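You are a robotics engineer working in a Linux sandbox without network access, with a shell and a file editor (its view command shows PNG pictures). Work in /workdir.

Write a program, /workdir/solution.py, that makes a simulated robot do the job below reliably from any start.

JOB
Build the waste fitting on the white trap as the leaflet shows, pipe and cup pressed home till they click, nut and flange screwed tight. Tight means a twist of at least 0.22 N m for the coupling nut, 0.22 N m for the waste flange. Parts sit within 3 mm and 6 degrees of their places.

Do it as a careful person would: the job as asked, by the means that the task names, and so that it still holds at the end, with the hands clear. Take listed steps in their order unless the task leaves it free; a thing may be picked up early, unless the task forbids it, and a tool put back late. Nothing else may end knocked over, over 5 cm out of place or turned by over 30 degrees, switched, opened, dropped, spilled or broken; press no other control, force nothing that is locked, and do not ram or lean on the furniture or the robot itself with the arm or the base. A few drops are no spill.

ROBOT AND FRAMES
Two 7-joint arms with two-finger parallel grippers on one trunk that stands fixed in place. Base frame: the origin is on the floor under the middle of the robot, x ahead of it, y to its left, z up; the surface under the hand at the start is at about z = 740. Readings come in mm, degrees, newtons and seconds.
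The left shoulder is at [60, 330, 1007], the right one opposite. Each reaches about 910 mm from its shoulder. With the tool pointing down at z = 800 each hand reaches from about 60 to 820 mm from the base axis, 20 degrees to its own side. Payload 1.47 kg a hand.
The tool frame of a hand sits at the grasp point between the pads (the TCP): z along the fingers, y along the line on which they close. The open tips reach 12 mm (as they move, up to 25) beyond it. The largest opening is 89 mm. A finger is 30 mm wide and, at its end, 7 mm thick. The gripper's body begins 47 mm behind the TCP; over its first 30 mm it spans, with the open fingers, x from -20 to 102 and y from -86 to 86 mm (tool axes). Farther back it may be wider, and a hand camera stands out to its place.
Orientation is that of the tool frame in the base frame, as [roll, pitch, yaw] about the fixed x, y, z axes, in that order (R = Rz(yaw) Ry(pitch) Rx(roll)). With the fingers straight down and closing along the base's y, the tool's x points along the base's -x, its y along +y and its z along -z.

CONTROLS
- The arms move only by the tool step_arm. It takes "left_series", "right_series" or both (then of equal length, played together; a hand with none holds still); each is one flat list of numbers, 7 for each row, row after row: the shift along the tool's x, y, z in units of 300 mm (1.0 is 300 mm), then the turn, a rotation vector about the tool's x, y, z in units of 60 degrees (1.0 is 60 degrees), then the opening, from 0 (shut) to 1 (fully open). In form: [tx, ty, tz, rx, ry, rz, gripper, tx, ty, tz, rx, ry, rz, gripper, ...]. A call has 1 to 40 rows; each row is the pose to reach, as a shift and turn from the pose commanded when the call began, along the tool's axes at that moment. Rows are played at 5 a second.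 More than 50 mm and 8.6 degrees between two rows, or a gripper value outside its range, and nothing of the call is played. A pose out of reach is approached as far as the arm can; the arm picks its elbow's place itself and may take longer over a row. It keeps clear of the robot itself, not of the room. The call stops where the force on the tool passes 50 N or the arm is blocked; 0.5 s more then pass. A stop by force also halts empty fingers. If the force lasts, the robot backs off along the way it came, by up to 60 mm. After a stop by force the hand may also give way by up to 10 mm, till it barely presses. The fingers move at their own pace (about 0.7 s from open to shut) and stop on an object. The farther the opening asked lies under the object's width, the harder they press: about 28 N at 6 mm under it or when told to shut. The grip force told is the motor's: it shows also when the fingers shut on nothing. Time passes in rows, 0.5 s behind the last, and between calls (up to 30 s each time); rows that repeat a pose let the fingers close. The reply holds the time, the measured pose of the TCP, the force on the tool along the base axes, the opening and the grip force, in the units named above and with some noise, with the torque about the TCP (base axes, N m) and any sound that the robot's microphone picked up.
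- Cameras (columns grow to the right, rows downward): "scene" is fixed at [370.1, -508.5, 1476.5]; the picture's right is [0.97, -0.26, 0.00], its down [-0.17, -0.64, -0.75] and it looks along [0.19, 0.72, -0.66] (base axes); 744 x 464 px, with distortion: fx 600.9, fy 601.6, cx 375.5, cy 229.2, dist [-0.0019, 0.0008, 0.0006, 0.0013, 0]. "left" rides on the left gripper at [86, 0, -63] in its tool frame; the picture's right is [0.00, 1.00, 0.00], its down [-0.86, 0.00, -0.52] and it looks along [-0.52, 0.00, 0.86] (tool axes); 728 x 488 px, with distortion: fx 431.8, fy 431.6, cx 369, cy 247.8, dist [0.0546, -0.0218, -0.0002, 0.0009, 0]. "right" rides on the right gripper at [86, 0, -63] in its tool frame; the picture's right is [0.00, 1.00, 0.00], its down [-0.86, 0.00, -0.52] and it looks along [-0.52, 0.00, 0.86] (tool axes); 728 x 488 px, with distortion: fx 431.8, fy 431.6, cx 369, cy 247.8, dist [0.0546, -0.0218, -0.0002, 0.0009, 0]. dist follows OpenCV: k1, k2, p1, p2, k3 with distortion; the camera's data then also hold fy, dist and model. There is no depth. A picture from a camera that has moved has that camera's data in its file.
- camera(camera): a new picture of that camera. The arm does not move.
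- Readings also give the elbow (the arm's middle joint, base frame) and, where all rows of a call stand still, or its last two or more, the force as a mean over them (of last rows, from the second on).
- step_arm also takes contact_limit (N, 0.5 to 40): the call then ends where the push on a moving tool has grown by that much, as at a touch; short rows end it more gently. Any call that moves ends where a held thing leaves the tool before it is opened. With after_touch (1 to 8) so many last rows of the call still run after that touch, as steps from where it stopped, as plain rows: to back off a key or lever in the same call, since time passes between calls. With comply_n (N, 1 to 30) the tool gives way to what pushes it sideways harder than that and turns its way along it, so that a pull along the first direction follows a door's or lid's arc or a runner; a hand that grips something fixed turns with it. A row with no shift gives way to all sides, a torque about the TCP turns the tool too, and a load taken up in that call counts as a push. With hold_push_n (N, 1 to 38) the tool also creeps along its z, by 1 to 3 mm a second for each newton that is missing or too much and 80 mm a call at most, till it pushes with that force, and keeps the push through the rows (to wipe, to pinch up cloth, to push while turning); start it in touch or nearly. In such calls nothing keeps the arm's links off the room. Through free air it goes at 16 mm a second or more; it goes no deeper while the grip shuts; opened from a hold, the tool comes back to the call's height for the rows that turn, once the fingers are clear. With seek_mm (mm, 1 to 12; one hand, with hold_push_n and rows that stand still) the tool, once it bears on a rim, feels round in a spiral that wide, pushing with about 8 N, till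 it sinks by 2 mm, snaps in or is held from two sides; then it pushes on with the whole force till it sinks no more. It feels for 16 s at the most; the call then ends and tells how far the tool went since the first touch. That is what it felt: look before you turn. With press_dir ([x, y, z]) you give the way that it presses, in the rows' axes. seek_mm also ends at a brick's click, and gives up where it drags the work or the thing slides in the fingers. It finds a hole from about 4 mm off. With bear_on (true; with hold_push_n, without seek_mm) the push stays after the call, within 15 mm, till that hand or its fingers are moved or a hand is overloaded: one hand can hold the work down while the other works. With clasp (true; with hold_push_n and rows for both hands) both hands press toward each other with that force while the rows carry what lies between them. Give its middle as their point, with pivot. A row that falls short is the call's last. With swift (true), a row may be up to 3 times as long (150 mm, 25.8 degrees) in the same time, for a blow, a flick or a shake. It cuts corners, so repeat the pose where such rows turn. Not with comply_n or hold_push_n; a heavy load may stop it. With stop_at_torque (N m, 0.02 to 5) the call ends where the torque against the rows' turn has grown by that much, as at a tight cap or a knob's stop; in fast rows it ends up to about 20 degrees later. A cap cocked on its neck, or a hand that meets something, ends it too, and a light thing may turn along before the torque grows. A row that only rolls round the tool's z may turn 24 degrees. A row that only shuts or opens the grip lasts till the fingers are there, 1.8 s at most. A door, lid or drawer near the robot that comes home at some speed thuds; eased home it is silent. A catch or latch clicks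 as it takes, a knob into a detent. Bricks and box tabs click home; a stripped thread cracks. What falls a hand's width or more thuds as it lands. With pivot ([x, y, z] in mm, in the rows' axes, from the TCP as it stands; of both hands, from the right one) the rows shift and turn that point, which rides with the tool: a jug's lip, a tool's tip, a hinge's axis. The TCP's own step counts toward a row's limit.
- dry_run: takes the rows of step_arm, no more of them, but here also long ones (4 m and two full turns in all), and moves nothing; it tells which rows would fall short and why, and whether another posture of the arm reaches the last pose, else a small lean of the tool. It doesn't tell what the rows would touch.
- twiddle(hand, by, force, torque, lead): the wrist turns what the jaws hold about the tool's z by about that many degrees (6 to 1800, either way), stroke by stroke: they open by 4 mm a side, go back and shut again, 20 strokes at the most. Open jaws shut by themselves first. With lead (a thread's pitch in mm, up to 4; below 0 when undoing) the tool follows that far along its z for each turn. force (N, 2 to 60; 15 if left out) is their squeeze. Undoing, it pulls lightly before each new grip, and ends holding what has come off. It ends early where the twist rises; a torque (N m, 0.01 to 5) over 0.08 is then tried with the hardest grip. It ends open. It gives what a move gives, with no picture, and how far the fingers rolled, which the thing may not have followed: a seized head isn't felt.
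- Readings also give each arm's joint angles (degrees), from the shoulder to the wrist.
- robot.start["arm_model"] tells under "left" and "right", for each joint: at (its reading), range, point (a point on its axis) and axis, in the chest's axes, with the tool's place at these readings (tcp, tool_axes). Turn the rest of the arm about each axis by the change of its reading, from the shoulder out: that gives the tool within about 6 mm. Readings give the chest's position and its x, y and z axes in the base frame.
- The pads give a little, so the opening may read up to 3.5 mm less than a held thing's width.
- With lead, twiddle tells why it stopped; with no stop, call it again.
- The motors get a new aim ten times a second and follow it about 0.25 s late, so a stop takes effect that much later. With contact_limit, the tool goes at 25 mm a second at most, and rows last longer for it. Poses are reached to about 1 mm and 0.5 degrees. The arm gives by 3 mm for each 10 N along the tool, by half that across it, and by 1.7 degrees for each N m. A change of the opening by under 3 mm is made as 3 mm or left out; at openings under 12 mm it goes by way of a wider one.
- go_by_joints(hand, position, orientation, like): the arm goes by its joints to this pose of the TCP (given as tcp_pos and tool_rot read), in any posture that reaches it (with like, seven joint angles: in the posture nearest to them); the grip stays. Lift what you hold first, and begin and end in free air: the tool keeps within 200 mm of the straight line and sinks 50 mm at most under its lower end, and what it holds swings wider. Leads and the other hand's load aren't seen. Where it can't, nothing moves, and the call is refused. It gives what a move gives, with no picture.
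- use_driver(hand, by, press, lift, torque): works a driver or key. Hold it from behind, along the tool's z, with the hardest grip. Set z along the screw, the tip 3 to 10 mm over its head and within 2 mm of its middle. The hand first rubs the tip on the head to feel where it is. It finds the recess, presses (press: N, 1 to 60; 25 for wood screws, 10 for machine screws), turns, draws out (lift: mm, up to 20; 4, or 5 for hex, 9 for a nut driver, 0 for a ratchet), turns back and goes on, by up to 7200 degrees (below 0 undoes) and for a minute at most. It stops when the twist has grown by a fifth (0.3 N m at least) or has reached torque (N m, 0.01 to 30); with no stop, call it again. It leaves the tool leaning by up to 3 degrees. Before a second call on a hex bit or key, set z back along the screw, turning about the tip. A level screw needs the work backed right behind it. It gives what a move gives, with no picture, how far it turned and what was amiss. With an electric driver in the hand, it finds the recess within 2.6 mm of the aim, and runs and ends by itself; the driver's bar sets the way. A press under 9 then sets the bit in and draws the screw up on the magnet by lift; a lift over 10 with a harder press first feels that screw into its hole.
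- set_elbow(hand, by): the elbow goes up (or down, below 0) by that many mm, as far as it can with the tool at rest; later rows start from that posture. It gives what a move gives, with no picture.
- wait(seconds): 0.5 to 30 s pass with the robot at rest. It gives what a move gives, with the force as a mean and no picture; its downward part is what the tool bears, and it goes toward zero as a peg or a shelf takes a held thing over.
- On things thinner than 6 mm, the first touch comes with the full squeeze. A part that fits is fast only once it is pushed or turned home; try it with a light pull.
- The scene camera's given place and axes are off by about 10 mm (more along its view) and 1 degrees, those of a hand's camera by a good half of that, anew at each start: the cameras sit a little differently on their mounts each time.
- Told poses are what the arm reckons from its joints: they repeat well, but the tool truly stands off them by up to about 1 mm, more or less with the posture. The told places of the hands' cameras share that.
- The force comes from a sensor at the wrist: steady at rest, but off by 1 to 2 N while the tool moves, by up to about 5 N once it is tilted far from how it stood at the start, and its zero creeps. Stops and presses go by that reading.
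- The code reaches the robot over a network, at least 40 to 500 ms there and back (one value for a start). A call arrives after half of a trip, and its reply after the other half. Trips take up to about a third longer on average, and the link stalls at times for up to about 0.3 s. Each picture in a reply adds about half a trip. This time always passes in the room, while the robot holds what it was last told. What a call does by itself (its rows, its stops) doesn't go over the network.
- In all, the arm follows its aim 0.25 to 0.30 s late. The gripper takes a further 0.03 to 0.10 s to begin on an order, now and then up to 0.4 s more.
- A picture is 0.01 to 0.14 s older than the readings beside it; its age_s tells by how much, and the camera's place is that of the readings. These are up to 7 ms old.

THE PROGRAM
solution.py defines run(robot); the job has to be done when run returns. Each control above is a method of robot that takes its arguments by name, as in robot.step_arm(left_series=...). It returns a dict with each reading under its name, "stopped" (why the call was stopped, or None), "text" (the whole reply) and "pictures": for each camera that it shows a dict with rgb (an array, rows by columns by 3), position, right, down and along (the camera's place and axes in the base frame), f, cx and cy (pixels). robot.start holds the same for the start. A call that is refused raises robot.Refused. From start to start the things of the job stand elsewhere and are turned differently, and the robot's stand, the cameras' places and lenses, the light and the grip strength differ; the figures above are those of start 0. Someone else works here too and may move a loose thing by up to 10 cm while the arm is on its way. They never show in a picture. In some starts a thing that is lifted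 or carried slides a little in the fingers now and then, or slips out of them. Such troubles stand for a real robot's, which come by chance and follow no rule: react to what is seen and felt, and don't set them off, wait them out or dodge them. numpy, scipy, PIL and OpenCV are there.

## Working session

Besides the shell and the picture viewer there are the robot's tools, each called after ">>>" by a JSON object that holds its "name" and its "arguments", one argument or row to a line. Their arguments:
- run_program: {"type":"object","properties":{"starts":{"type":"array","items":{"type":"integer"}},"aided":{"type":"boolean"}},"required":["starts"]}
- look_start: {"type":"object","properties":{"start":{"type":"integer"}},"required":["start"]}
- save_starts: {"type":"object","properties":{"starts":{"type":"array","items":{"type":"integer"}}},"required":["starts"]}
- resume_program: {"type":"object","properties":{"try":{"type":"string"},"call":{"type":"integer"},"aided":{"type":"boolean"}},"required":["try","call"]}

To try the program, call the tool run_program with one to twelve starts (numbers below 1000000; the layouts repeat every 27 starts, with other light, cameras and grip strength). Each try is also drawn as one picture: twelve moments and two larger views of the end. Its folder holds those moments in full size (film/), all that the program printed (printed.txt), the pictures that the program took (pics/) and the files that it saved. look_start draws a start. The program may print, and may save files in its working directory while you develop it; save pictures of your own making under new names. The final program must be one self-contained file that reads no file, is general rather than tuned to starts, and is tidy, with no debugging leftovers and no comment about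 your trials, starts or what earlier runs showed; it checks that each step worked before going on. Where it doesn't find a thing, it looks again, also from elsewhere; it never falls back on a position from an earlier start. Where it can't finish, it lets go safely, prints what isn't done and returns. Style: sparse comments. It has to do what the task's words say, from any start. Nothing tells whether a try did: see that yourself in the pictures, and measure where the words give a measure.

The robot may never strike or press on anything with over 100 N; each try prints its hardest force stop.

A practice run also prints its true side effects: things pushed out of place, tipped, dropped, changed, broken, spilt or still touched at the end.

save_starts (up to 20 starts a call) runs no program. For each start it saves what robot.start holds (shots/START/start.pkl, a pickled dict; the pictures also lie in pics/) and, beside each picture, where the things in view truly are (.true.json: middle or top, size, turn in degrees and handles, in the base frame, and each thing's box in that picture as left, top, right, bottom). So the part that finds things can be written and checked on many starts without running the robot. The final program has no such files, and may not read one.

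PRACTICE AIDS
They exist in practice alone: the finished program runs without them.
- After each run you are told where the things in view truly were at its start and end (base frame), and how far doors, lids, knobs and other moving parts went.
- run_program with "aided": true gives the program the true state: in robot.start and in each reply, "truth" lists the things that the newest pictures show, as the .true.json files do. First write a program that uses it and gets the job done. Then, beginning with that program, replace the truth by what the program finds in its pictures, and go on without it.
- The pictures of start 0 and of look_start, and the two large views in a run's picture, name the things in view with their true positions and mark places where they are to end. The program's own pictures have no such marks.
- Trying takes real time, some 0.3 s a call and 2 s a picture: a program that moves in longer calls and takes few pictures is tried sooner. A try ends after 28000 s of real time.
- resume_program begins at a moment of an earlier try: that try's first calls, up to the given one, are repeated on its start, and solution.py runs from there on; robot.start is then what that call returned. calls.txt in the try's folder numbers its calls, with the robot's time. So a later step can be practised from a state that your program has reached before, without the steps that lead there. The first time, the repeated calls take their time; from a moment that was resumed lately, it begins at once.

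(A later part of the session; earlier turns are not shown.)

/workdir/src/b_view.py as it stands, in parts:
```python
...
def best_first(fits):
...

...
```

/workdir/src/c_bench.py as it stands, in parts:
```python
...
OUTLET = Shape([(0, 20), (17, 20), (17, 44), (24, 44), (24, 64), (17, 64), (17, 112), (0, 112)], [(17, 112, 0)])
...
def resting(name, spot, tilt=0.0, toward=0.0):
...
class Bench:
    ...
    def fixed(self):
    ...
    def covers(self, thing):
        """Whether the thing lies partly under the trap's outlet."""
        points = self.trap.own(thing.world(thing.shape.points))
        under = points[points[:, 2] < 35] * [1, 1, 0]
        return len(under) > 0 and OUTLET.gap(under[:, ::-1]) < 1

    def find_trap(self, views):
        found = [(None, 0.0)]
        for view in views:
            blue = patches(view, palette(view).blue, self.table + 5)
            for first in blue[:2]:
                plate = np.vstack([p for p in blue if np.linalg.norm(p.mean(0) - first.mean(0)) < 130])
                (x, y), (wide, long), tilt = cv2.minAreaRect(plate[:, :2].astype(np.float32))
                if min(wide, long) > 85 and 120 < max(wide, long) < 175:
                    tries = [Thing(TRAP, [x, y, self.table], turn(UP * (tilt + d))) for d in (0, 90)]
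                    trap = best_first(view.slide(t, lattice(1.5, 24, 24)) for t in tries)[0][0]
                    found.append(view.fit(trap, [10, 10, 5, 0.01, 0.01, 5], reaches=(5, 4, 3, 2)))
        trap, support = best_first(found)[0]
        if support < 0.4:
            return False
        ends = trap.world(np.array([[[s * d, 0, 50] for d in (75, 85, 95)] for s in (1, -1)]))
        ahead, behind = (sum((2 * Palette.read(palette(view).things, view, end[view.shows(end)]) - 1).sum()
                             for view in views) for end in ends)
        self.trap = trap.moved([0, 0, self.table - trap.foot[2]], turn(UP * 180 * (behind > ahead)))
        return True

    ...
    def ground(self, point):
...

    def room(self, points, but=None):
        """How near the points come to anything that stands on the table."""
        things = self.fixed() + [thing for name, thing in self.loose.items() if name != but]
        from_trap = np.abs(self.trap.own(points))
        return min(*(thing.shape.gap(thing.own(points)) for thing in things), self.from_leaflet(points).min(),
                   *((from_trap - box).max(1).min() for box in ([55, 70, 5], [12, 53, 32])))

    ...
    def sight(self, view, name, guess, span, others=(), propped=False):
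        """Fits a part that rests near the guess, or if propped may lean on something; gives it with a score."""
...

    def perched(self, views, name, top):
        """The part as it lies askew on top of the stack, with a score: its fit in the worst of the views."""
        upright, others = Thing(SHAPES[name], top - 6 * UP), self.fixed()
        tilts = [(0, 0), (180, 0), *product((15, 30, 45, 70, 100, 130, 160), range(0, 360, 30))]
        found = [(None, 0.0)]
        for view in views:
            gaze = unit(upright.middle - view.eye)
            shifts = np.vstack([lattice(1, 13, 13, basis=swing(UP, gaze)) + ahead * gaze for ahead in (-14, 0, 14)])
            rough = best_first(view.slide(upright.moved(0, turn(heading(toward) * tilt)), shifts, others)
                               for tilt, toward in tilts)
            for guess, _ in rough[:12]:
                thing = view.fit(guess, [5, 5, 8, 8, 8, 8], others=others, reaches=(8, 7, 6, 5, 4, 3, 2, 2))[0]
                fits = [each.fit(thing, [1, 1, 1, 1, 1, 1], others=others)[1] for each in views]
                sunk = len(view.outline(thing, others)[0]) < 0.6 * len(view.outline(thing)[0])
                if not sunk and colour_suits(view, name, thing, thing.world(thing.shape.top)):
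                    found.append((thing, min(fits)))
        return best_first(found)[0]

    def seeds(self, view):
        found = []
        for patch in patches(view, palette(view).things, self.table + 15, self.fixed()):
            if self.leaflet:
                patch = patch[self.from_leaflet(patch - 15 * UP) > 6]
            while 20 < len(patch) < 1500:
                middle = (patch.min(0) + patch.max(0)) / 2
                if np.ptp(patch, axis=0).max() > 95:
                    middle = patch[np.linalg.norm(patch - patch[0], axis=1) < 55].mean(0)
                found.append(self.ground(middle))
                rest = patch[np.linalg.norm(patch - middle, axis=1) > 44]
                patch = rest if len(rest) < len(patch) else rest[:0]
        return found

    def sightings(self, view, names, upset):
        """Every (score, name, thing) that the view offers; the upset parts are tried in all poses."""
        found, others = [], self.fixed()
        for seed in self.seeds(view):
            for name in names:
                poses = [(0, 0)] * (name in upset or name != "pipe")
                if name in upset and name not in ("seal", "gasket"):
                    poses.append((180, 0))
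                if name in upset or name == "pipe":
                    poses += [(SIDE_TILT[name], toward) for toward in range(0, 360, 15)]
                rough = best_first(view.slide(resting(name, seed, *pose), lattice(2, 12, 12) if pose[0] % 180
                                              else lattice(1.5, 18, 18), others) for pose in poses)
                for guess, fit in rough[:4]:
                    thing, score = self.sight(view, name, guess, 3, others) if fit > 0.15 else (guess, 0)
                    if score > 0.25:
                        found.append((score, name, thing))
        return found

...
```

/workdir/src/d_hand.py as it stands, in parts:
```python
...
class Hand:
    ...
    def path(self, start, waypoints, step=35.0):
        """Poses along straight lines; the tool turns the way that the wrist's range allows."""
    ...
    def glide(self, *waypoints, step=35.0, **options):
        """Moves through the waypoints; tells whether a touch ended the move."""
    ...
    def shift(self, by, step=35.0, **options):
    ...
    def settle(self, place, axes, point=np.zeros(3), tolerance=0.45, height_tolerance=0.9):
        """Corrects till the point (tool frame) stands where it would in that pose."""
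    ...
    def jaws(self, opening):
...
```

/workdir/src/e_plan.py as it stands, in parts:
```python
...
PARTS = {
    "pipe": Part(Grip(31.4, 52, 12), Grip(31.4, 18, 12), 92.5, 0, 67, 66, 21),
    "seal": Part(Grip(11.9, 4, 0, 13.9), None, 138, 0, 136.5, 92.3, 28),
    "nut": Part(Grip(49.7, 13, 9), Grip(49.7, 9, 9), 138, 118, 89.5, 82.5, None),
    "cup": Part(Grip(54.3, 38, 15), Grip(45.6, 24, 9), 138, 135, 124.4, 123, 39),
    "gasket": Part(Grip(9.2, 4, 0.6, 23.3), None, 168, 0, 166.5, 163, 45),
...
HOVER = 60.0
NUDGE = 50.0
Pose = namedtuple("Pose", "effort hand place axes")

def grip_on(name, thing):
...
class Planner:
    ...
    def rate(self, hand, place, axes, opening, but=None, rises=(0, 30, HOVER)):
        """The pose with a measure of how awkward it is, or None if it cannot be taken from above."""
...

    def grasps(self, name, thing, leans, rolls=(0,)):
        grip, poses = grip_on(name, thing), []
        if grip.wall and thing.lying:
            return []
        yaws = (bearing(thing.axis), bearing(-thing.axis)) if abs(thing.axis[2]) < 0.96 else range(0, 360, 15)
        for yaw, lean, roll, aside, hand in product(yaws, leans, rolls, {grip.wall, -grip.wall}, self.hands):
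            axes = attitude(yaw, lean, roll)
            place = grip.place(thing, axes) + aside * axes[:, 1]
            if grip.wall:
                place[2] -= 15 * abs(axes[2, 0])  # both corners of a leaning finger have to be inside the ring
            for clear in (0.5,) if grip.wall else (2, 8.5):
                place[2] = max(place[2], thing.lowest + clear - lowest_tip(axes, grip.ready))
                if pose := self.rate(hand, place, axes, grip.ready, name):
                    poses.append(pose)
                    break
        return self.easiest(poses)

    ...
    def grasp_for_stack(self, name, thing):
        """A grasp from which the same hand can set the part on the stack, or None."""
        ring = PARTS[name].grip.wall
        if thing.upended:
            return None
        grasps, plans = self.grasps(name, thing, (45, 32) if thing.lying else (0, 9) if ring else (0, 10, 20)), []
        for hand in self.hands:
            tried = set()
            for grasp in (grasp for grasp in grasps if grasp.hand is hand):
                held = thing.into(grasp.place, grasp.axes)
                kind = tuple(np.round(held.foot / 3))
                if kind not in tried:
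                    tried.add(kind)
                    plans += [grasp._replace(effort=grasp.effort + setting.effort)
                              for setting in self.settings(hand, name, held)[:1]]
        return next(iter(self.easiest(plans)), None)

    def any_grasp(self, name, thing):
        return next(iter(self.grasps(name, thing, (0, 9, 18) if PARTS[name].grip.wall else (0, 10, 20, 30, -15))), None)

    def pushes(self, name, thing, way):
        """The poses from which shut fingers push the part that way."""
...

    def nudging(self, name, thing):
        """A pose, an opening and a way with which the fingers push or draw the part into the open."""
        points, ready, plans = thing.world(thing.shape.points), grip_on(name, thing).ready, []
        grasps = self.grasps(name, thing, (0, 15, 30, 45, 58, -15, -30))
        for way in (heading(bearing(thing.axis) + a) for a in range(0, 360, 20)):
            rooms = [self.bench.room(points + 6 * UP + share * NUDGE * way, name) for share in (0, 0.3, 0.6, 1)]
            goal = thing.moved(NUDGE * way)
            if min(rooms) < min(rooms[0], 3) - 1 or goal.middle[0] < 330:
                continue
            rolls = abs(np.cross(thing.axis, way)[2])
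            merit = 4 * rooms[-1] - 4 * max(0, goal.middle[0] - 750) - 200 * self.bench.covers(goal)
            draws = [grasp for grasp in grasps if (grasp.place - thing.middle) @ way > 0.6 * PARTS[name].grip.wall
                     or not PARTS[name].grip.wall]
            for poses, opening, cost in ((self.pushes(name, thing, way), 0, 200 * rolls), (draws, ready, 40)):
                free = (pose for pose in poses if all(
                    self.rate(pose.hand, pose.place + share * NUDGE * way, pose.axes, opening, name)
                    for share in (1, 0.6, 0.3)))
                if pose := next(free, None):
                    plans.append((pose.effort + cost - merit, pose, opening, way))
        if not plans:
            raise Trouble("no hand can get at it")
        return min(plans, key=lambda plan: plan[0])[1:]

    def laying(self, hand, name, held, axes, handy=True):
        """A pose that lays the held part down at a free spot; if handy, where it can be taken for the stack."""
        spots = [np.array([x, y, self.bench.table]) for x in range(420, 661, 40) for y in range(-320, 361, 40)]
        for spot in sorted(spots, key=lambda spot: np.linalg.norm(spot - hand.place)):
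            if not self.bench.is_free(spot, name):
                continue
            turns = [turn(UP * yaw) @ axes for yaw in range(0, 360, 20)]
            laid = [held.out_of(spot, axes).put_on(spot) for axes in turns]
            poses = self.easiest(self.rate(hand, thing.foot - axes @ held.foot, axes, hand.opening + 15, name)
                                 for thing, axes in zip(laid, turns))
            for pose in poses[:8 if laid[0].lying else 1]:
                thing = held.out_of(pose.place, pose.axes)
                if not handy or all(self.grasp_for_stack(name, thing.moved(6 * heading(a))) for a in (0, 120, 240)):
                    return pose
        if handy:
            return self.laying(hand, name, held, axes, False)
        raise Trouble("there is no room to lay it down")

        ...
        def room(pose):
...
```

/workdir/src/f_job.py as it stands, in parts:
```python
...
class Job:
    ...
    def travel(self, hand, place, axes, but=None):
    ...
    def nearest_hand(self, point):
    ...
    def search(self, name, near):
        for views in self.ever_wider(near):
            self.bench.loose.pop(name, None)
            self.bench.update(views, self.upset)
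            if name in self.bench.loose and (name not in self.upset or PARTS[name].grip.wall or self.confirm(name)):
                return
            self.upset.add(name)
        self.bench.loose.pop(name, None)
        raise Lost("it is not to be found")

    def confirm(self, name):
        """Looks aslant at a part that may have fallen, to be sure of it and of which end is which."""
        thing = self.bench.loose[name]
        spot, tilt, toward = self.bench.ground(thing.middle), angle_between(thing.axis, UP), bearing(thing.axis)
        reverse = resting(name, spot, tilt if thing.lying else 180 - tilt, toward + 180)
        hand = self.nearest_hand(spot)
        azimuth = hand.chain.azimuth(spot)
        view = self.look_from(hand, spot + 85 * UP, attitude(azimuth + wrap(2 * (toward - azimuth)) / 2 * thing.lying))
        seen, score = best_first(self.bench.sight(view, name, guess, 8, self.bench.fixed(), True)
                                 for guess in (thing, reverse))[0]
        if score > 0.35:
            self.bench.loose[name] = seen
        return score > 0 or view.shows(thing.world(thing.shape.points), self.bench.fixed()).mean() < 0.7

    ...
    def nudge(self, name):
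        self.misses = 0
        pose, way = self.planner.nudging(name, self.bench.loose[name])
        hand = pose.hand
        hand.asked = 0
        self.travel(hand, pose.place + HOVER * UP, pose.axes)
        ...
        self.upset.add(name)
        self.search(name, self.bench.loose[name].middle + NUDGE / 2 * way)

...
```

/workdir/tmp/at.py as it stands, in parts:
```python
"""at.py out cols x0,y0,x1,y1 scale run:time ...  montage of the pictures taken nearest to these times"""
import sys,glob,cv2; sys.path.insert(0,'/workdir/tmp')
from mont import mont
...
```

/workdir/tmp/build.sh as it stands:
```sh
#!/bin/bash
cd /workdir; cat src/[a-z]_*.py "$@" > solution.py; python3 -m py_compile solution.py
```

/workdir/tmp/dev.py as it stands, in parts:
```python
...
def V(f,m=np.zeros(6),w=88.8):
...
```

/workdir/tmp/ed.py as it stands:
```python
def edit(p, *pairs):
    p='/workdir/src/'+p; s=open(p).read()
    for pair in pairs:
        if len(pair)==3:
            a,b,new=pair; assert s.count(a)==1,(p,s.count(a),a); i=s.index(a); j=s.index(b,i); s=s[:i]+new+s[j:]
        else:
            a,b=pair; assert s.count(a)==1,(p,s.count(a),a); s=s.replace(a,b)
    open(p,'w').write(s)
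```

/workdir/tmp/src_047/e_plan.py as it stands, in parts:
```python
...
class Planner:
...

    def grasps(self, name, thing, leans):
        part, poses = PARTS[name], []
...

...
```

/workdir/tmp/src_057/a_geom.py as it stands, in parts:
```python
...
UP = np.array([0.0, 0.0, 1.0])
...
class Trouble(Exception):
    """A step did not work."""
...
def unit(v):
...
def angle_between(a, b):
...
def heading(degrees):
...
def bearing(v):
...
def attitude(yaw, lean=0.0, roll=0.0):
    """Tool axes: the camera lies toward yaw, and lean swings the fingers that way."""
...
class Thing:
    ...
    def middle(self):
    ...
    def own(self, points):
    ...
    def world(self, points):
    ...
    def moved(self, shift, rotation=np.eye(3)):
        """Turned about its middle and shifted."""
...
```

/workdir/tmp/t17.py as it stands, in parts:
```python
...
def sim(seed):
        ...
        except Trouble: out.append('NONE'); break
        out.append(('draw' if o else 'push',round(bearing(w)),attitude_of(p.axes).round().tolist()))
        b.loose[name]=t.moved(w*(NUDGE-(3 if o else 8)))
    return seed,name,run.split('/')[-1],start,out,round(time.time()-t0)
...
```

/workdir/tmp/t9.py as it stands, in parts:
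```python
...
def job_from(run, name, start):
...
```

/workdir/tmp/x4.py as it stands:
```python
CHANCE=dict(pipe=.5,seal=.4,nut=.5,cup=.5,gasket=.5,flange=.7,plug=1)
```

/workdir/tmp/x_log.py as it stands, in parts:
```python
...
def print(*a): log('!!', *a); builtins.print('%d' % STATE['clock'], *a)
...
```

```bash
cd /workdir/tmp && cat > /tmp/e3.py <<'EOF'
import sys; sys.path.insert(0,'/workdir/tmp')
from ed import edit
edit('e_plan.py',
('''    def nudging(''','''    def laying(''','''    def nudging(self, name, thing):
        """A pose, an opening and a way with which the fingers push or draw the part into the open."""
        points, grip, plans = thing.world(thing.shape.points), grip_on(name, thing), []
        grasps = self.grasps(name, thing, (0, 15, 30, 45, 58, -15, -30))
        for way in (heading(bearing(thing.axis) + a) for a in range(0, 360, 20)):
            rooms = [self.bench.room(points + 6 * UP + share * NUDGE * way, name) for share in (0, 0.3, 0.6, 1)]
            goal = thing.moved(0.85 * NUDGE * way)
            if min(rooms) < min(rooms[0], 3) - 1 or goal.middle[0] < 330:
                continue
            draws = [pose for pose in grasps if not grip.wall or (pose.place - thing.middle) @ way > 0.6 * grip.wall]
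            rolls = abs(np.cross(thing.axis, way)[2])
            for poses, opening, cost in ((self.pushes(name, thing, way), 0, 200 * rolls), (draws, grip.ready, 40)):
                free = (pose for pose in poses if all(
                    self.rate(pose.hand, pose.place + share * NUDGE * way, pose.axes, opening, name)
                    for share in (1, 0.6, 0.3)))
                if pose := next(free, None):
                    cost += 400 * (self.any_grasp(name, goal) is None) + 4 * max(0, goal.middle[0] - 750)
                    plans.append((pose.effort + cost - 4 * rooms[-1], pose, opening, way))
        if not plans:
            raise Trouble("no hand can get at it")
        return min(plans, key=lambda plan: plan[0])[1:]

'''),
('''        return next(iter(self.grasps(name, thing, (0, 9, 18) if PARTS[name].grip.wall else (0, 10, 20, 30, -15))), None)
''','''        leans = (0, 9, 18) if PARTS[name].grip.wall else (0, 10, 20, 30, -15)
        return None if self.bench.covers(thing) else next(iter(self.grasps(name, thing, leans)), None)
'''),
('''        if thing.upended:
''','''        if thing.upended or self.bench.covers(thing):
'''),
('''    def grasps(self, name, thing, leans, rolls=(0,)):''','''    def grasps(self, name, thing, leans):'''),
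('''        for yaw, lean, roll, aside, hand in product(yaws, leans, rolls, {grip.wall, -grip.wall}, self.hands):
            axes = attitude(yaw, lean, roll)
''','''        for yaw, lean, aside, hand in product(yaws, leans, {grip.wall, -grip.wall}, self.hands):
            axes = attitude(yaw, lean)
'''))
edit('f_job.py',
('''        pose, way = self.planner.nudging(name, self.bench.loose[name])
''','''        self.upset.add(name)
        self.search(name, self.bench.loose[name].middle + NUDGE''','''        pose, opening, way = self.planner.nudging(name, self.bench.loose[name])
        hand = pose.hand
        hand.asked = opening
        self.travel(hand, pose.place + HOVER * UP, pose.axes)
        hand.settle(pose.place + 25 * UP, pose.axes, tolerance=0.8)
        if not hand.glide((pose.place, pose.axes), step=4, contact_limit=4):
            if not PARTS[name].grip.wall:
                hand.jaws(0)
            hand.shift(NUDGE * way, step=4, contact_limit=5)
            hand.jaws(opening)
            hand.shift(-3 * way)
        hand.shift(HOVER * UP, step=12)
'''))
EOF
python /tmp/e3.py; grep -n "rolls\|grasps(" ../src/*.py; OMP_NUM_THREADS=1 timeout 560 python t17.py
```

```text
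../src/e_plan.py:64:    def grasps(self, name, thing, leans):
../src/e_plan.py:95:        grasps, plans = self.grasps(name, thing, (45, 32) if thing.lying else (0, 9) if ring else (0, 10, 20)), []
../src/e_plan.py:109:        return None if self.bench.covers(thing) else next(iter(self.grasps(name, thing, leans)), None)
../src/e_plan.py:125:        grasps = self.grasps(name, thing, (0, 15, 30, 45, 58, -15, -30))
../src/e_plan.py:132:            rolls = abs(np.cross(thing.axis, way)[2])
../src/e_plan.py:133:            for poses, opening, cost in ((self.pushes(name, thing, way), 0, 200 * rolls), (draws, grip.ready, 40)):
25
(67, 'nut', '061_start106', [92.0, 18.0], ['NONE'], 3)
(226, 'gasket', '061_start109', [130.0, -5.0], [('draw', -105, [75.0, 58.0, -0.0]), 'OK'], 5)
(239, 'pipe', '061_start107', [177.0, 31.0], [('push', 105, [-30.0, 25.0, 0.0]), 'OK'], 2)
(323, 'seal', '061_start107', [292.0, 170.0], [('draw', 158, [-30.0, 45.0, 0.0]), 'OK'], 3)
(352, 'seal', '057_start83', [114.0, 23.0], ['NONE'], 2)
(391, 'pipe', '055_start80', [129.0, -40.0], [('push', 45, [45.0, 25.0, -0.0]), 'OK'], 4)
(407, 'seal', '055_start80', [265.0, 176.0], [('draw', 131, [-15.0, 30.0, -0.0]), 'OK'], 8)
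(484, 'pipe', '061_start111', [208.0, 135.0], [('push', 29, [29.0, 25.0, 0.0]), ('push', -151, [-16.0, 45.0, 0.0]), ('push', 29, [29.0, 25.0, 0.0]), ('push', -151, [-16.0, 45.0, 0.0])], 5)
(520, 'seal', '057_start83', [97.0, 36.0], [('draw', 72, [-75.0, 15.0, 0.0]), 'OK'], 8)
(586, 'seal', '061_start107', [279.0, 186.0], [('draw', 138, [-15.0, 30.0, -0.0]), 'OK'], 6)
(599, 'gasket', '061_start109', [106.0, -39.0], [('draw', -85, [45.0, 15.0, 0.0]), 'OK'], 7)
(602, 'seal', '055_start80', [280.0, 187.0], [('draw', 131, [-15.0, 30.0, -0.0]), 'OK'], 7)
(637, 'nut', '055_start79', [117.0, 1.0], ['NONE'], 3)
(685, 'gasket', '061_start109', [88.0, -32.0], [('draw', -65, [45.0, 30.0, 0.0]), 'OK'], 5)
(740, 'seal', '055_start80', [270.0, 239.0], [('draw', 171, [0.0, 30.0, 0.0]), 'OK'], 14)
(759, 'pipe', '061_start105', [54.0, 90.0], [('push', -3, [-3.0, -0.0, 0.0]), 'OK'], 2)
(783, 'seal', '061_start110', [77.0, 30.0], [('draw', 46, [-90.0, 45.0, 0.0]), 'OK'], 7)
(836, 'pipe', '057_start87', [54.0, 178.0], [('push', 103, [-77.0, -0.0, 0.0]), 'OK'], 3)
(929, 'seal', '057_start83', [109.0, 23.0], ['NONE'], 3)
(995, 'pipe', '061_start107', [98.0, -41.0], [('push', 145, [55.0, 25.0, 0.0]), 'NONE'], 5)
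(1009, 'pipe', '061_start104', [131.0, 50.0], [('push', 127, [37.0, 25.0, -0.0]), 'OK'], 2)
(1046, 'pipe', '055_start75', [-173.0, -124.0], [('push', -113, [67.0, -0.0, 0.0]), 'OK'], 4)
(1089, 'pipe', '055_start80', [151.0, -3.0], [('push', -95, [-95.0, 25.0, 0.0]), 'OK'], 3)
(1291, 'seal', '057_start83', [113.0, 23.0], ['NONE'], 3)
(1310, 'seal', '057_start89', [97.0, -2.0], ['NONE'], 3)
(1352, 'gasket', '061_start109', [133.0, -24.0], [('draw', -105, [60.0, 30.0, 0.0]), 'OK'], 6)
(1387, 'pipe', '061_start104', [100.0, 47.0], [('push', 7, [-83.0, 45.0, 0.0]), 'OK'], 4)
(1601, 'seal', '057_start83', [99.0, 14.0], ['NONE'], 2)
(1614, 'nut', '061_start106', [123.0, 12.0], [('draw', 72, [30.0, 15.0, 0.0]), 'OK'], 5)
(1632, 'gasket', '057_start82', [113.0, -14.0], [('draw', -101, [75.0, 58.0, -0.0]), 'OK'], 5)
(1668, 'gasket', '061_start109', [102.0, -9.0], ['NONE'], 2)
(1687, 'gasket', '061_start109', [136.0, -11.0], [('draw', -105, [60.0, 45.0, 0.0]), 'OK'], 5)
(1698, 'gasket', '057_start82', [119.0, -8.0], [('draw', -101, [75.0, 58.0, -0.0]), 'OK'], 4)
(1846, 'gasket', '061_start109', [116.0, -43.0], [('draw', -85, [45.0, 30.0, 0.0]), 'OK'], 8)
(1927, 'gasket', '057_start81', [108.0, -32.0], [('draw', -87, [60.0, 15.0, 0.0]), 'OK'], 6)
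(2013, 'seal', '057_start89', [101.0, -33.0], [('draw', -68, [90.0, 30.0, -0.0]), 'OK'], 12)
(2179, 'pipe', '055_start77', [101.0, 44.0], [('push', -53, [-53.0, -0.0, 0.0]), 'NONE'], 5)
```

```bash
cd /workdir/tmp && cat > /tmp/e4.py <<'EOF'
import sys; sys.path.insert(0,'/workdir/tmp')
from ed import edit
edit('e_plan.py',
('''    def nudging(''','''    def laying(''','''    def nudging(self, name, thing):
        """A pose, an opening and a stroke with which the fingers push or draw the part into the open."""
        points, grip, plans = thing.world(thing.shape.points) + 6 * UP, grip_on(name, thing), []
        grasps = self.grasps(name, thing, (0, 15, 30, 45, 58, -15, -30))
        for way in (heading(bearing(thing.axis) + a) for a in range(0, 360, 15)):
            draws = [pose for pose in grasps if not grip.wall or (pose.place - thing.middle) @ way > 0.6 * grip.wall]
            means = (self.pushes(name, thing, way), 0, 200 * abs(np.cross(thing.axis, way)[2])), (draws, grip.ready, 40)
            for stroke, (poses, opening, cost) in product((50 * way, 25 * way), means):
                rooms = [self.bench.room(points + share * stroke, name) for share in (0, 0.3, 0.6, 1)]
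                goal = thing.moved(stroke - 6 * way)
                if min(rooms) < min(rooms[0], 3) - 1 or goal.middle[0] < 330:
                    continue
                free = (pose for pose in poses if all(
                    self.rate(pose.hand, pose.place + share * stroke, pose.axes, opening, name)
                    for share in (1, 0.6, 0.3)))
                if pose := next(free, None):
                    cost += 400 * (self.any_grasp(name, goal) is None) + 4 * max(0, goal.middle[0] - 750)
                    cost += 4 * np.sum(self.bench.covers(goal)) - 4 * rooms[-1]
                    plans.append((pose.effort + cost, pose, opening, stroke))
        if not plans:
            raise Trouble("no hand can get at it")
        return min(plans, key=lambda plan: plan[0])[1:]

'''),
('''NUDGE = 50.0
''',''))
edit('c_bench.py',
('''        """Whether the thing lies partly under the trap's outlet."""
''','''    def find_trap(''','''        """How many percent of the thing's outline lie under the trap's outlet."""
        ahead, aside, z = self.trap.own(thing.world(thing.shape.points)).T
        return 100 * np.mean((0 < ahead) & (ahead < OUTLET.height + 1) & (np.abs(aside) < 18) & (z < 35))

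'''))
edit('e_plan.py',('4 * np.sum(self.bench.covers(goal))','6 * self.bench.covers(goal)'))
edit('f_job.py',
('pose, opening, way = self.planner','pose, opening, stroke = self.planner'),
('hand.shift(NUDGE * way, step=4','hand.shift(stroke, step=4'),
('hand.shift(-3 * way)','hand.shift(-3 * unit(stroke))'),
('.middle + NUDGE / 2 * way)','.middle + stroke / 2)'))
EOF
python /tmp/e4.py; sed -i "s/b.loose\[name\]=t.moved(w\*(NUDGE-(3 if o else 8)))/b.loose[name]=t.moved(w-unit(w)*(3 if o else 8))/; s/round(bearing(w)),/round(bearing(w)),round(np.linalg.norm(w)),/" t17.py; OMP_NUM_THREADS=1 timeout 570 python t17.py
```

```text
26
(67, 'nut', '061_start106', [92.0, 18.0], [('push', -48, 25, [-93.0, 25.0, 0.0]), 'NONE'], 8)
(226, 'gasket', '061_start109', [130.0, -5.0], [('draw', -105, 50, [75.0, 58.0, -0.0]), 'OK'], 8)
(239, 'pipe', '061_start107', [177.0, 31.0], [('push', 115, 50, [25.0, 25.0, -0.0]), 'OK'], 5)
(323, 'seal', '061_start107', [292.0, 170.0], [('draw', 148, 50, [-30.0, 45.0, 0.0]), 'OK'], 6)
(352, 'seal', '057_start83', [114.0, 23.0], [('push', -48, 25, [87.0, -0.0, 0.0]), ('push', -78, 25, [-78.0, 25.0, 0.0]), ('draw', -78, 50, [150.0, -0.0, 0.0]), 'OK'], 16)
(391, 'pipe', '055_start80', [129.0, -40.0], [('push', 10, 25, [-80.0, -0.0, 0.0]), 'OK'], 7)
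(407, 'seal', '055_start80', [265.0, 176.0], [('draw', 131, 50, [-15.0, 30.0, -0.0]), 'OK'], 17)
(484, 'pipe', '061_start111', [208.0, 135.0], [('push', 9, 25, [9.0, 25.0, -0.0]), ('push', 9, 25, [9.0, 25.0, -0.0]), ('push', 9, 25, [9.0, 25.0, -0.0]), ('push', 9, 25, [-36.0, 45.0, 0.0])], 12)
(520, 'seal', '057_start83', [97.0, 36.0], [('draw', 72, 25, [-75.0, 15.0, 0.0]), 'OK'], 19)
(586, 'seal', '061_start107', [279.0, 186.0], [('draw', 133, 50, [-15.0, 30.0, -0.0]), 'OK'], 15)
(599, 'gasket', '061_start109', [106.0, -39.0], [('draw', -75, 50, [45.0, 15.0, 0.0]), 'OK'], 15)
(602, 'seal', '055_start80', [280.0, 187.0], [('draw', 146, 50, [-15.0, 30.0, -0.0]), 'OK'], 16)
(637, 'nut', '055_start79', [117.0, 1.0], [('push', -129, 25, [-84.0, 45.0, 0.0]), ('push', 96, 25, [51.0, 25.0, 0.0]), 'NONE'], 12)
(685, 'gasket', '061_start109', [88.0, -32.0], [('draw', -60, 50, [45.0, 30.0, 0.0]), 'OK'], 11)
(740, 'seal', '055_start80', [270.0, 239.0], [('draw', 176, 50, [0.0, 30.0, 0.0]), 'OK'], 29)
(759, 'pipe', '061_start105', [54.0, 90.0], [('push', -3, 50, [-3.0, -0.0, 0.0]), 'OK'], 6)
(783, 'seal', '061_start110', [77.0, 30.0], [('draw', 46, 50, [-90.0, 45.0, 0.0]), 'OK'], 14)
(836, 'pipe', '057_start87', [54.0, 178.0], [('push', 103, 50, [-77.0, -0.0, 0.0]), 'OK'], 6)
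(929, 'seal', '057_start83', [109.0, 23.0], [('push', -48, 25, [87.0, -0.0, 0.0]), ('push', -93, 25, [-48.0, 45.0, 0.0]), ('push', 117, 25, [162.0, -0.0, 0.0]), ('push', -108, 25, [-63.0, 45.0, 0.0])], 19)
(995, 'pipe', '061_start107', [98.0, -41.0], [('push', 10, 50, [-80.0, -0.0, 0.0]), ('draw', -95, 50, [-35.0, 15.0, -0.0]), 'OK'], 13)
(1009, 'pipe', '061_start104', [131.0, 50.0], [('push', 127, 50, [37.0, 25.0, -0.0]), 'OK'], 5)
(1046, 'pipe', '055_start75', [-173.0, -124.0], [('push', -113, 50, [67.0, -0.0, 0.0]), 'OK'], 10)
(1089, 'pipe', '055_start80', [151.0, -3.0], [('push', -65, 25, [70.0, -0.0, 0.0]), 'OK'], 6)
(1291, 'seal', '057_start83', [113.0, 23.0], [('push', -48, 25, [87.0, -0.0, 0.0]), ('push', -78, 25, [-78.0, 25.0, 0.0]), ('push', -93, 25, [-93.0, 45.0, 0.0]), ('draw', -108, 50, [-60.0, -0.0, 0.0])], 27)
(1310, 'seal', '057_start89', [97.0, -2.0], ['NONE'], 5)
(1352, 'gasket', '061_start109', [133.0, -24.0], [('draw', -105, 50, [60.0, 30.0, 0.0]), 'OK'], 12)
(1387, 'pipe', '061_start104', [100.0, 47.0], [('push', 7, 50, [-83.0, 45.0, 0.0]), 'OK'], 5)
(1601, 'seal', '057_start83', [99.0, 14.0], [('push', -63, 25, [-108.0, 45.0, 0.0]), 'NONE'], 9)
(1614, 'nut', '061_start106', [123.0, 12.0], [('draw', 72, 50, [30.0, 15.0, 0.0]), 'OK'], 9)
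(1632, 'gasket', '057_start82', [113.0, -14.0], [('draw', -91, 50, [75.0, 58.0, -0.0]), 'OK'], 7)
(1668, 'gasket', '061_start109', [102.0, -9.0], [('push', 90, 25, [45.0, 25.0, 0.0]), ('push', -90, 25, [-45.0, 25.0, 0.0]), ('push', 90, 25, [45.0, 25.0, 0.0]), ('push', -90, 25, [-45.0, 25.0, 0.0])], 15)
(1687, 'gasket', '061_start109', [136.0, -11.0], [('draw', -120, 50, [60.0, 45.0, 0.0]), 'OK'], 11)
(1698, 'gasket', '057_start82', [119.0, -8.0], [('draw', -106, 50, [75.0, 58.0, -0.0]), 'OK'], 7)
(1846, 'gasket', '061_start109', [116.0, -43.0], [('draw', -90, 50, [45.0, 30.0, 0.0]), 'OK'], 19)
(1927, 'gasket', '057_start81', [108.0, -32.0], [('draw', -87, 25, [60.0, 15.0, 0.0]), 'OK'], 15)
(2013, 'seal', '057_start89', [101.0, -33.0], [('draw', -63, 50, [90.0, 30.0, -0.0]), 'OK'], 24)
(2179, 'pipe', '055_start77', [101.0, 44.0], [('push', -53, 50, [-53.0, -0.0, 0.0]), ('push', 112, 25, [67.0, 25.0, 0.0]), ('push', -53, 25, [-53.0, -0.0, 0.0]), ('push', -38, 25, [-38.0, 25.0, 0.0])], 20)
```

```bash
cd /workdir && cat tmp/x_resume.py; grep -n "state" runs/061_start109/log.txt; tail -5 runs/061_start109/calls.txt; sed -n '248,262p' runs/061_start109/calls.txt | cut -c1-150
```

```text
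def run(robot):
    j = restore(robot, '/workdir/runs/%s/state_%s.pkl' % (RUN, NAMES[0]))
    for name in NAMES:
        if not j.complete(name): break
    builtins.print(list(j.bench.built))
5:  68 state pipe after call 35
23: 163 state seal after call 89
54: 274 state nut after call 172
65: 394 state cup after call 202
80: 454 state gasket after call 247
292 542.1 s step_arm
293 543.9 s step_arm
294 546.0 s step_arm
295 546.0 s camera
296 552.3 s step_arm
248 460.0 s step_arm
249 460.1 s camera
250 462.6 s step_arm
251 462.7 s camera
252 464.2 s step_arm
253 465.9 s step_arm
254 470.4 s step_arm
255 470.5 s camera
256 473.9 s step_arm
257 475.8 s step_arm
258 478.0 s step_arm
259 478.1 s camera
260 481.6 s step_arm
261 483.4 s step_arm
262 485.6 s step_arm
```

```bash
cd /workdir && echo "RUN='061_start109'; NAMES=['gasket']" > tmp/x4.py && tmp/build.sh tmp/x_log.py tmp/x4.py tmp/x_resume.py && echo ok; grep -n "loose\|confirm\|take\|lay\|!!" runs/061_start111/log.txt | head -14
```

```text
ok
4:  67 loose seal(566,203) pipe(740,252,t90 b9) gasket(455,153) cup(702,-37) flange(676,-137) nut(482,2) plug(468,-226)
7:  67 take left [756.2 254.9 768.2] [ 9. -0.  0.] effort 2
11: 103 lay down
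13: 119 loose gasket(455,155) seal(567,203) pipe(657,231,t90 b-112) cup(702,-37) flange(676,-137) nut(482,2) plug(468,-226)
14: 119 take left [651.5 216.8 768.2] [68. -0.  0.] effort 4
15: 125 !! pipe: it is no longer where it was
16: 130 loose gasket(455,155) seal(567,203) pipe(660,240,t90 b69) cup(702,-37) flange(676,-137) nut(482,2) plug(468,-226)
18: 130 take left [669.2 263.3 768.5] [-111.   45.   -0.] effort 189
40: 223 take left [570.9 217.  768.5] [-15.  -0.   0.] effort 8
62: 320 take left [482.5   2.6 766.1] [-45.  -0.   0.] effort 8
73: 443 take right [702.4 -37.6 784.3] [30. -0.  0.] effort 4
88: 506 take left [444.  135.4 767.9] [-30.  -0.   0.] effort 8
104: 572 take right [ 676.9 -137.2  771.6] [15. -0.  0.] effort 8
115: 692 take left [ 468.6 -226.6  778.4] [-60.  -0.   0.] effort 1
```

>>> {"name": "resume_program", "arguments": {
  "try": "061_start109",
  "call": 255,
  "aided": true
}}

```text
start 109: the program ran to its end; ended at 599 s after 74 calls; force stops 0; side effects: none; picture: runs/062_start109/film.png
truly, at the start (base frame, mm): pipe seal middle [470.0, 196.0, 744.0], turned -40.0 degrees; waste gasket middle [766.0, 97.0, 744.0], turned 134.0 degrees; basin plug middle [656.0, -135.0, 755.0], turned -79.0 degrees; tail pipe middle [711.0, 269.0, 756.0], turned 3.0 degrees; coupling nut middle [573.0, -83.0, 751.0], turned -146.0 degrees; waste cup middle [482.0, 90.0, 762.0], turned 125.0 degrees; waste flange middle [642.0, -266.0, 754.0], turned -38.0 degrees
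truly, at the end (base frame, mm): waste gasket middle [650.0, 50.0, 908.0], turned 170.0 degrees; basin plug middle [656.0, -135.0, 755.0], turned -79.0 degrees; tail pipe middle [650.0, 50.0, 842.0], turned -118.0 degrees; coupling nut middle [650.0, 50.0, 833.0], turned -131.0 degrees; waste cup middle [650.0, 50.0, 886.0], turned 128.0 degrees; waste flange middle [642.0, -266.0, 754.0], turned -38.0 degrees; leaflet middle [944.0, 67.0, 873.0], turned -96.0 degrees
476 gasket: it is no longer where it was
['pipe', 'seal', 'nut', 'cup', 'gasket']
```

```bash
cd /workdir/tmp && cat ../runs/062_start109/log.txt | head -24; cat at.py; python at.py m.png 3 0,0,728,488 0.6 061_start111:119 061_start111:125 061_start111:130
```

```text
 470   >> ['taken']
 470   >> ['taken']
 470 state gasket after call 0
 470 == gasket
 470 take left [745.  105.1 768.1] [-105.    9.    0.] effort 71
 476 !! gasket: it is no longer where it was
 481   repose [ 10.  51.  14.  37.  -2.  92. -86.]
 486 loose gasket(756,22) flange(641,-267) plug(656,-136)
 486 == gasket
 486 nudge
 521 loose gasket(761,-22) plug(658,-136) flange(641,-267)
 521 take right [758.  -46.2 768.1] [0. 9. 0.] effort 61
 534   touch True low corner 0.1 [ 0.1 -0.4  0.8]
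 540   shut w 9.2 low corner 0.8 [ 0.3 -0.3  1. ]
 542   load [-1.   0.1  0. ] turn 0.3 [0.71, 0.71] w 9.2 err [-0.1  0.5  0.6] tilt 0/0
 545   load [0.1 0.1 0.2] turn 0.1 [0.67, 0.67] w 9.2 err [-0.9 -0.5 -0.2] tilt 0/0
 547   load [-0.1  0.2 -0.2] turn 0.2 [0.68, 0.68] w 9.2 err [0.  0.1 0.3] tilt 0/0
 554   let go r [659.2  28.9 935.2] [31.  9. -0.] w9.2 F[-0.1 -0.1  1.2] [  0.2   0.1 167.2]
 557   push 9  tips [ 12.8 -19.2 170.1] w 9.2 [-1.6 -1.5  8.7]
 560   push 2.5  tips [ 12.9 -18.1 168.8] w 12.0 [0.1 0.1 2.2]
 571   stack [  0.4   1.1 167.2] 0.73 err [0.3 0.2 1. ] tilt 0/1
 577   repose [ 17. -28. -26. 131. -12.  74.  -3.]
 585   gauge 45 -> 44.8 asked 45.0
 591   push 13  tips [  0.7  -0.8 172.4] w 45.6 [-0.7  0.2 10.2]
"""at.py out cols x0,y0,x1,y1 scale run:time ...  montage of the pictures taken nearest to these times"""
import sys,glob,cv2; sys.path.insert(0,'/workdir/tmp')
from mont import mont
def pic(run,t):
    d=glob.glob('/workdir/runs/'+run)[0]
    fs=[f for f in sorted(glob.glob(d+'/pics/*.png')) if not f.split('/')[-1].startswith('000')]
    calls=[float(l.split()[1]) for l in open(d+'/calls.txt') if 'camera' in l]
    calls=calls[-len(fs):] if len(calls)>len(fs) else calls
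    k=min(range(len(calls)),key=lambda k:abs(calls[k]-t)); return fs[k],calls[k]
if __name__=='__main__':
    x0,y0,x1,y1=map(int,sys.argv[3].split(',')); ims=[];lab=[]
    for a in sys.argv[5:]:
        r,t=a.split(':'); f,tt=pic(r,float(t)); ims.append(cv2.imread(f)[y0:y1,x0:x1]); lab.append('%s %.0f %s'%(r[-6:],tt,f.split('/')[-1][:5]))
    mont(ims,sys.argv[1],int(sys.argv[2]),float(sys.argv[4]),lab)
```

View /workdir/tmp/m.png

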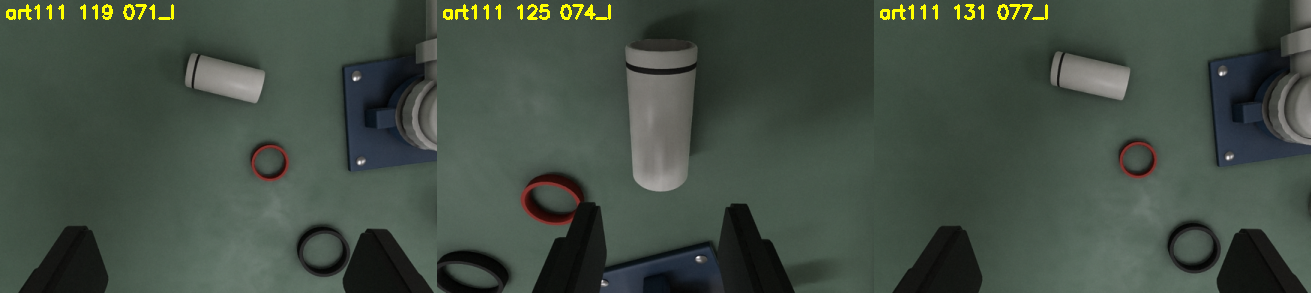

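```bash
cd /workdir/tmp && cat > /tmp/e5.py <<'EOF'
import sys; sys.path.insert(0,'/workdir/tmp')
from ed import edit
edit('c_bench.py',
('''    def room(self''','''    def reverse(self, name, thing):
        """The part at the same spot, end for end."""
        tilt = angle_between(thing.axis, UP)
        return resting(name, self.ground(thing.middle), tilt if thing.lying else 180 - tilt, bearing(-thing.axis))

    def room(self'''),
('''                for guess, fit in rough[:4]:
''','''        return found

    def update''','''                fits = [self.sight(view, name, guess, 3, others) for guess, fit in rough[:4] if fit > 0.15]
                fits += [self.sight(view, name, self.reverse(name, thing), 12, others)
                         for thing, score in best_first(fits)[:1] if thing.lying and score > 0.25]
                found += [(score, name, thing) for thing, score in fits if score > 0.25]
'''))
edit('f_job.py',
('''        spot, tilt, toward = self.bench.ground''','''        hand = self.nearest_hand(spot)
        azimuth''','''        spot, toward = self.bench.ground(thing.middle), bearing(thing.axis)
'''),
('for guess in (thing, reverse))[0]','for guess in (thing, self.bench.reverse(name, thing)))[0]'))
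EOF
python /tmp/e5.py; cat > t18.py <<'EOF'
from t9 import *
j=job_from('061_start111','pipe',111); b=j.bench
for f in ('071','077'):
    v=V('/workdir/runs/061_start111/pics/%s_left.png'%f,j.hands[0].mount)
    for s,n,t in b.sightings(v,['pipe'],()): print(f,round(s,2),t.middle,round(bearing(t.axis)))
EOF
python t18.py
```

```text
071 0.59 [658.69 240.63 755.56] 73
071 0.51 [660.04 239.83 755.52] 63
071 0.6 [657.32 231.66 755.66] -112
071 0.32 [656.83 233.83 755.52] -118
071 0.92 [660.56 239.89 755.66] 68
077 0.71 [660.44 240.06 755.59] 69
077 0.47 [658.44 240.26 755.5 ] 63
077 0.32 [656.13 232.37 755.54] -107
077 0.3 [655.64 232.56 755.56] -117
077 0.59 [657.44 231.72 755.67] -112
```

```bash
cd /workdir/tmp && cat > /tmp/e6.py <<'EOF'
import sys; sys.path.insert(0,'/workdir/tmp')
from ed import edit
edit('c_bench.py',
('''    def reverse(self''','''    def room(self''',''),
('''    def perched(self''','''    def either_way(self, view, name, thing, propped=False):
        """The better sighting of the part: as it lies, or end for end."""
        tilt = angle_between(thing.axis, UP)
        reverse = resting(name, self.ground(thing.middle), tilt if thing.lying else 180 - tilt, bearing(-thing.axis))
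        return best_first(self.sight(view, name, guess, 12, self.fixed(), propped) for guess in (thing, reverse))[0]

    def perched(self'''),
('''                fits += [self.sight(view, name, self.reverse(name, thing), 12, others)
''','''                fits += [self.either_way(view, name, thing)
'''))
edit('f_job.py',
('''        seen, score = best_first(self.bench.sight(view, name, guess, 8''','''        if score > 0.35:
            self.bench.loose[name] = seen''','''        seen, score = self.bench.either_way(view, name, thing, True)
'''))
EOF
python /tmp/e6.py; python t18.py; sed -n '/def confirm/,/def check_load/p' ../src/f_job.py; cd ..; tmp/build.sh tmp/x_log.py
```

```text
071 0.59 [658.69 240.63 755.56] 73
071 0.51 [660.04 239.83 755.52] 63
071 0.6 [657.32 231.66 755.66] -112
071 0.32 [656.83 233.83 755.52] -118
071 0.92 [660.56 239.89 755.66] 68
077 0.71 [660.44 240.06 755.59] 69
077 0.47 [658.44 240.26 755.5 ] 63
077 0.32 [656.13 232.37 755.54] -107
077 0.3 [655.64 232.56 755.56] -117
077 0.92 [660.69 239.93 755.66] 68
    def confirm(self, name):
        """Looks aslant at a part that may have fallen, to be sure of it and of which end is which."""
        thing = self.bench.loose[name]
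        spot, toward = self.bench.ground(thing.middle), bearing(thing.axis)
        hand = self.nearest_hand(spot)
        azimuth = hand.chain.azimuth(spot)
        view = self.look_from(hand, spot + 85 * UP, attitude(azimuth + wrap(2 * (toward - azimuth)) / 2 * thing.lying))
        seen, score = self.bench.either_way(view, name, thing, True)
        if score > 0.35:
            self.bench.loose[name] = seen
        return score > 0 or view.shows(thing.world(thing.shape.points), self.bench.fixed()).mean() < 0.7

    def check_load(self, hand):
```

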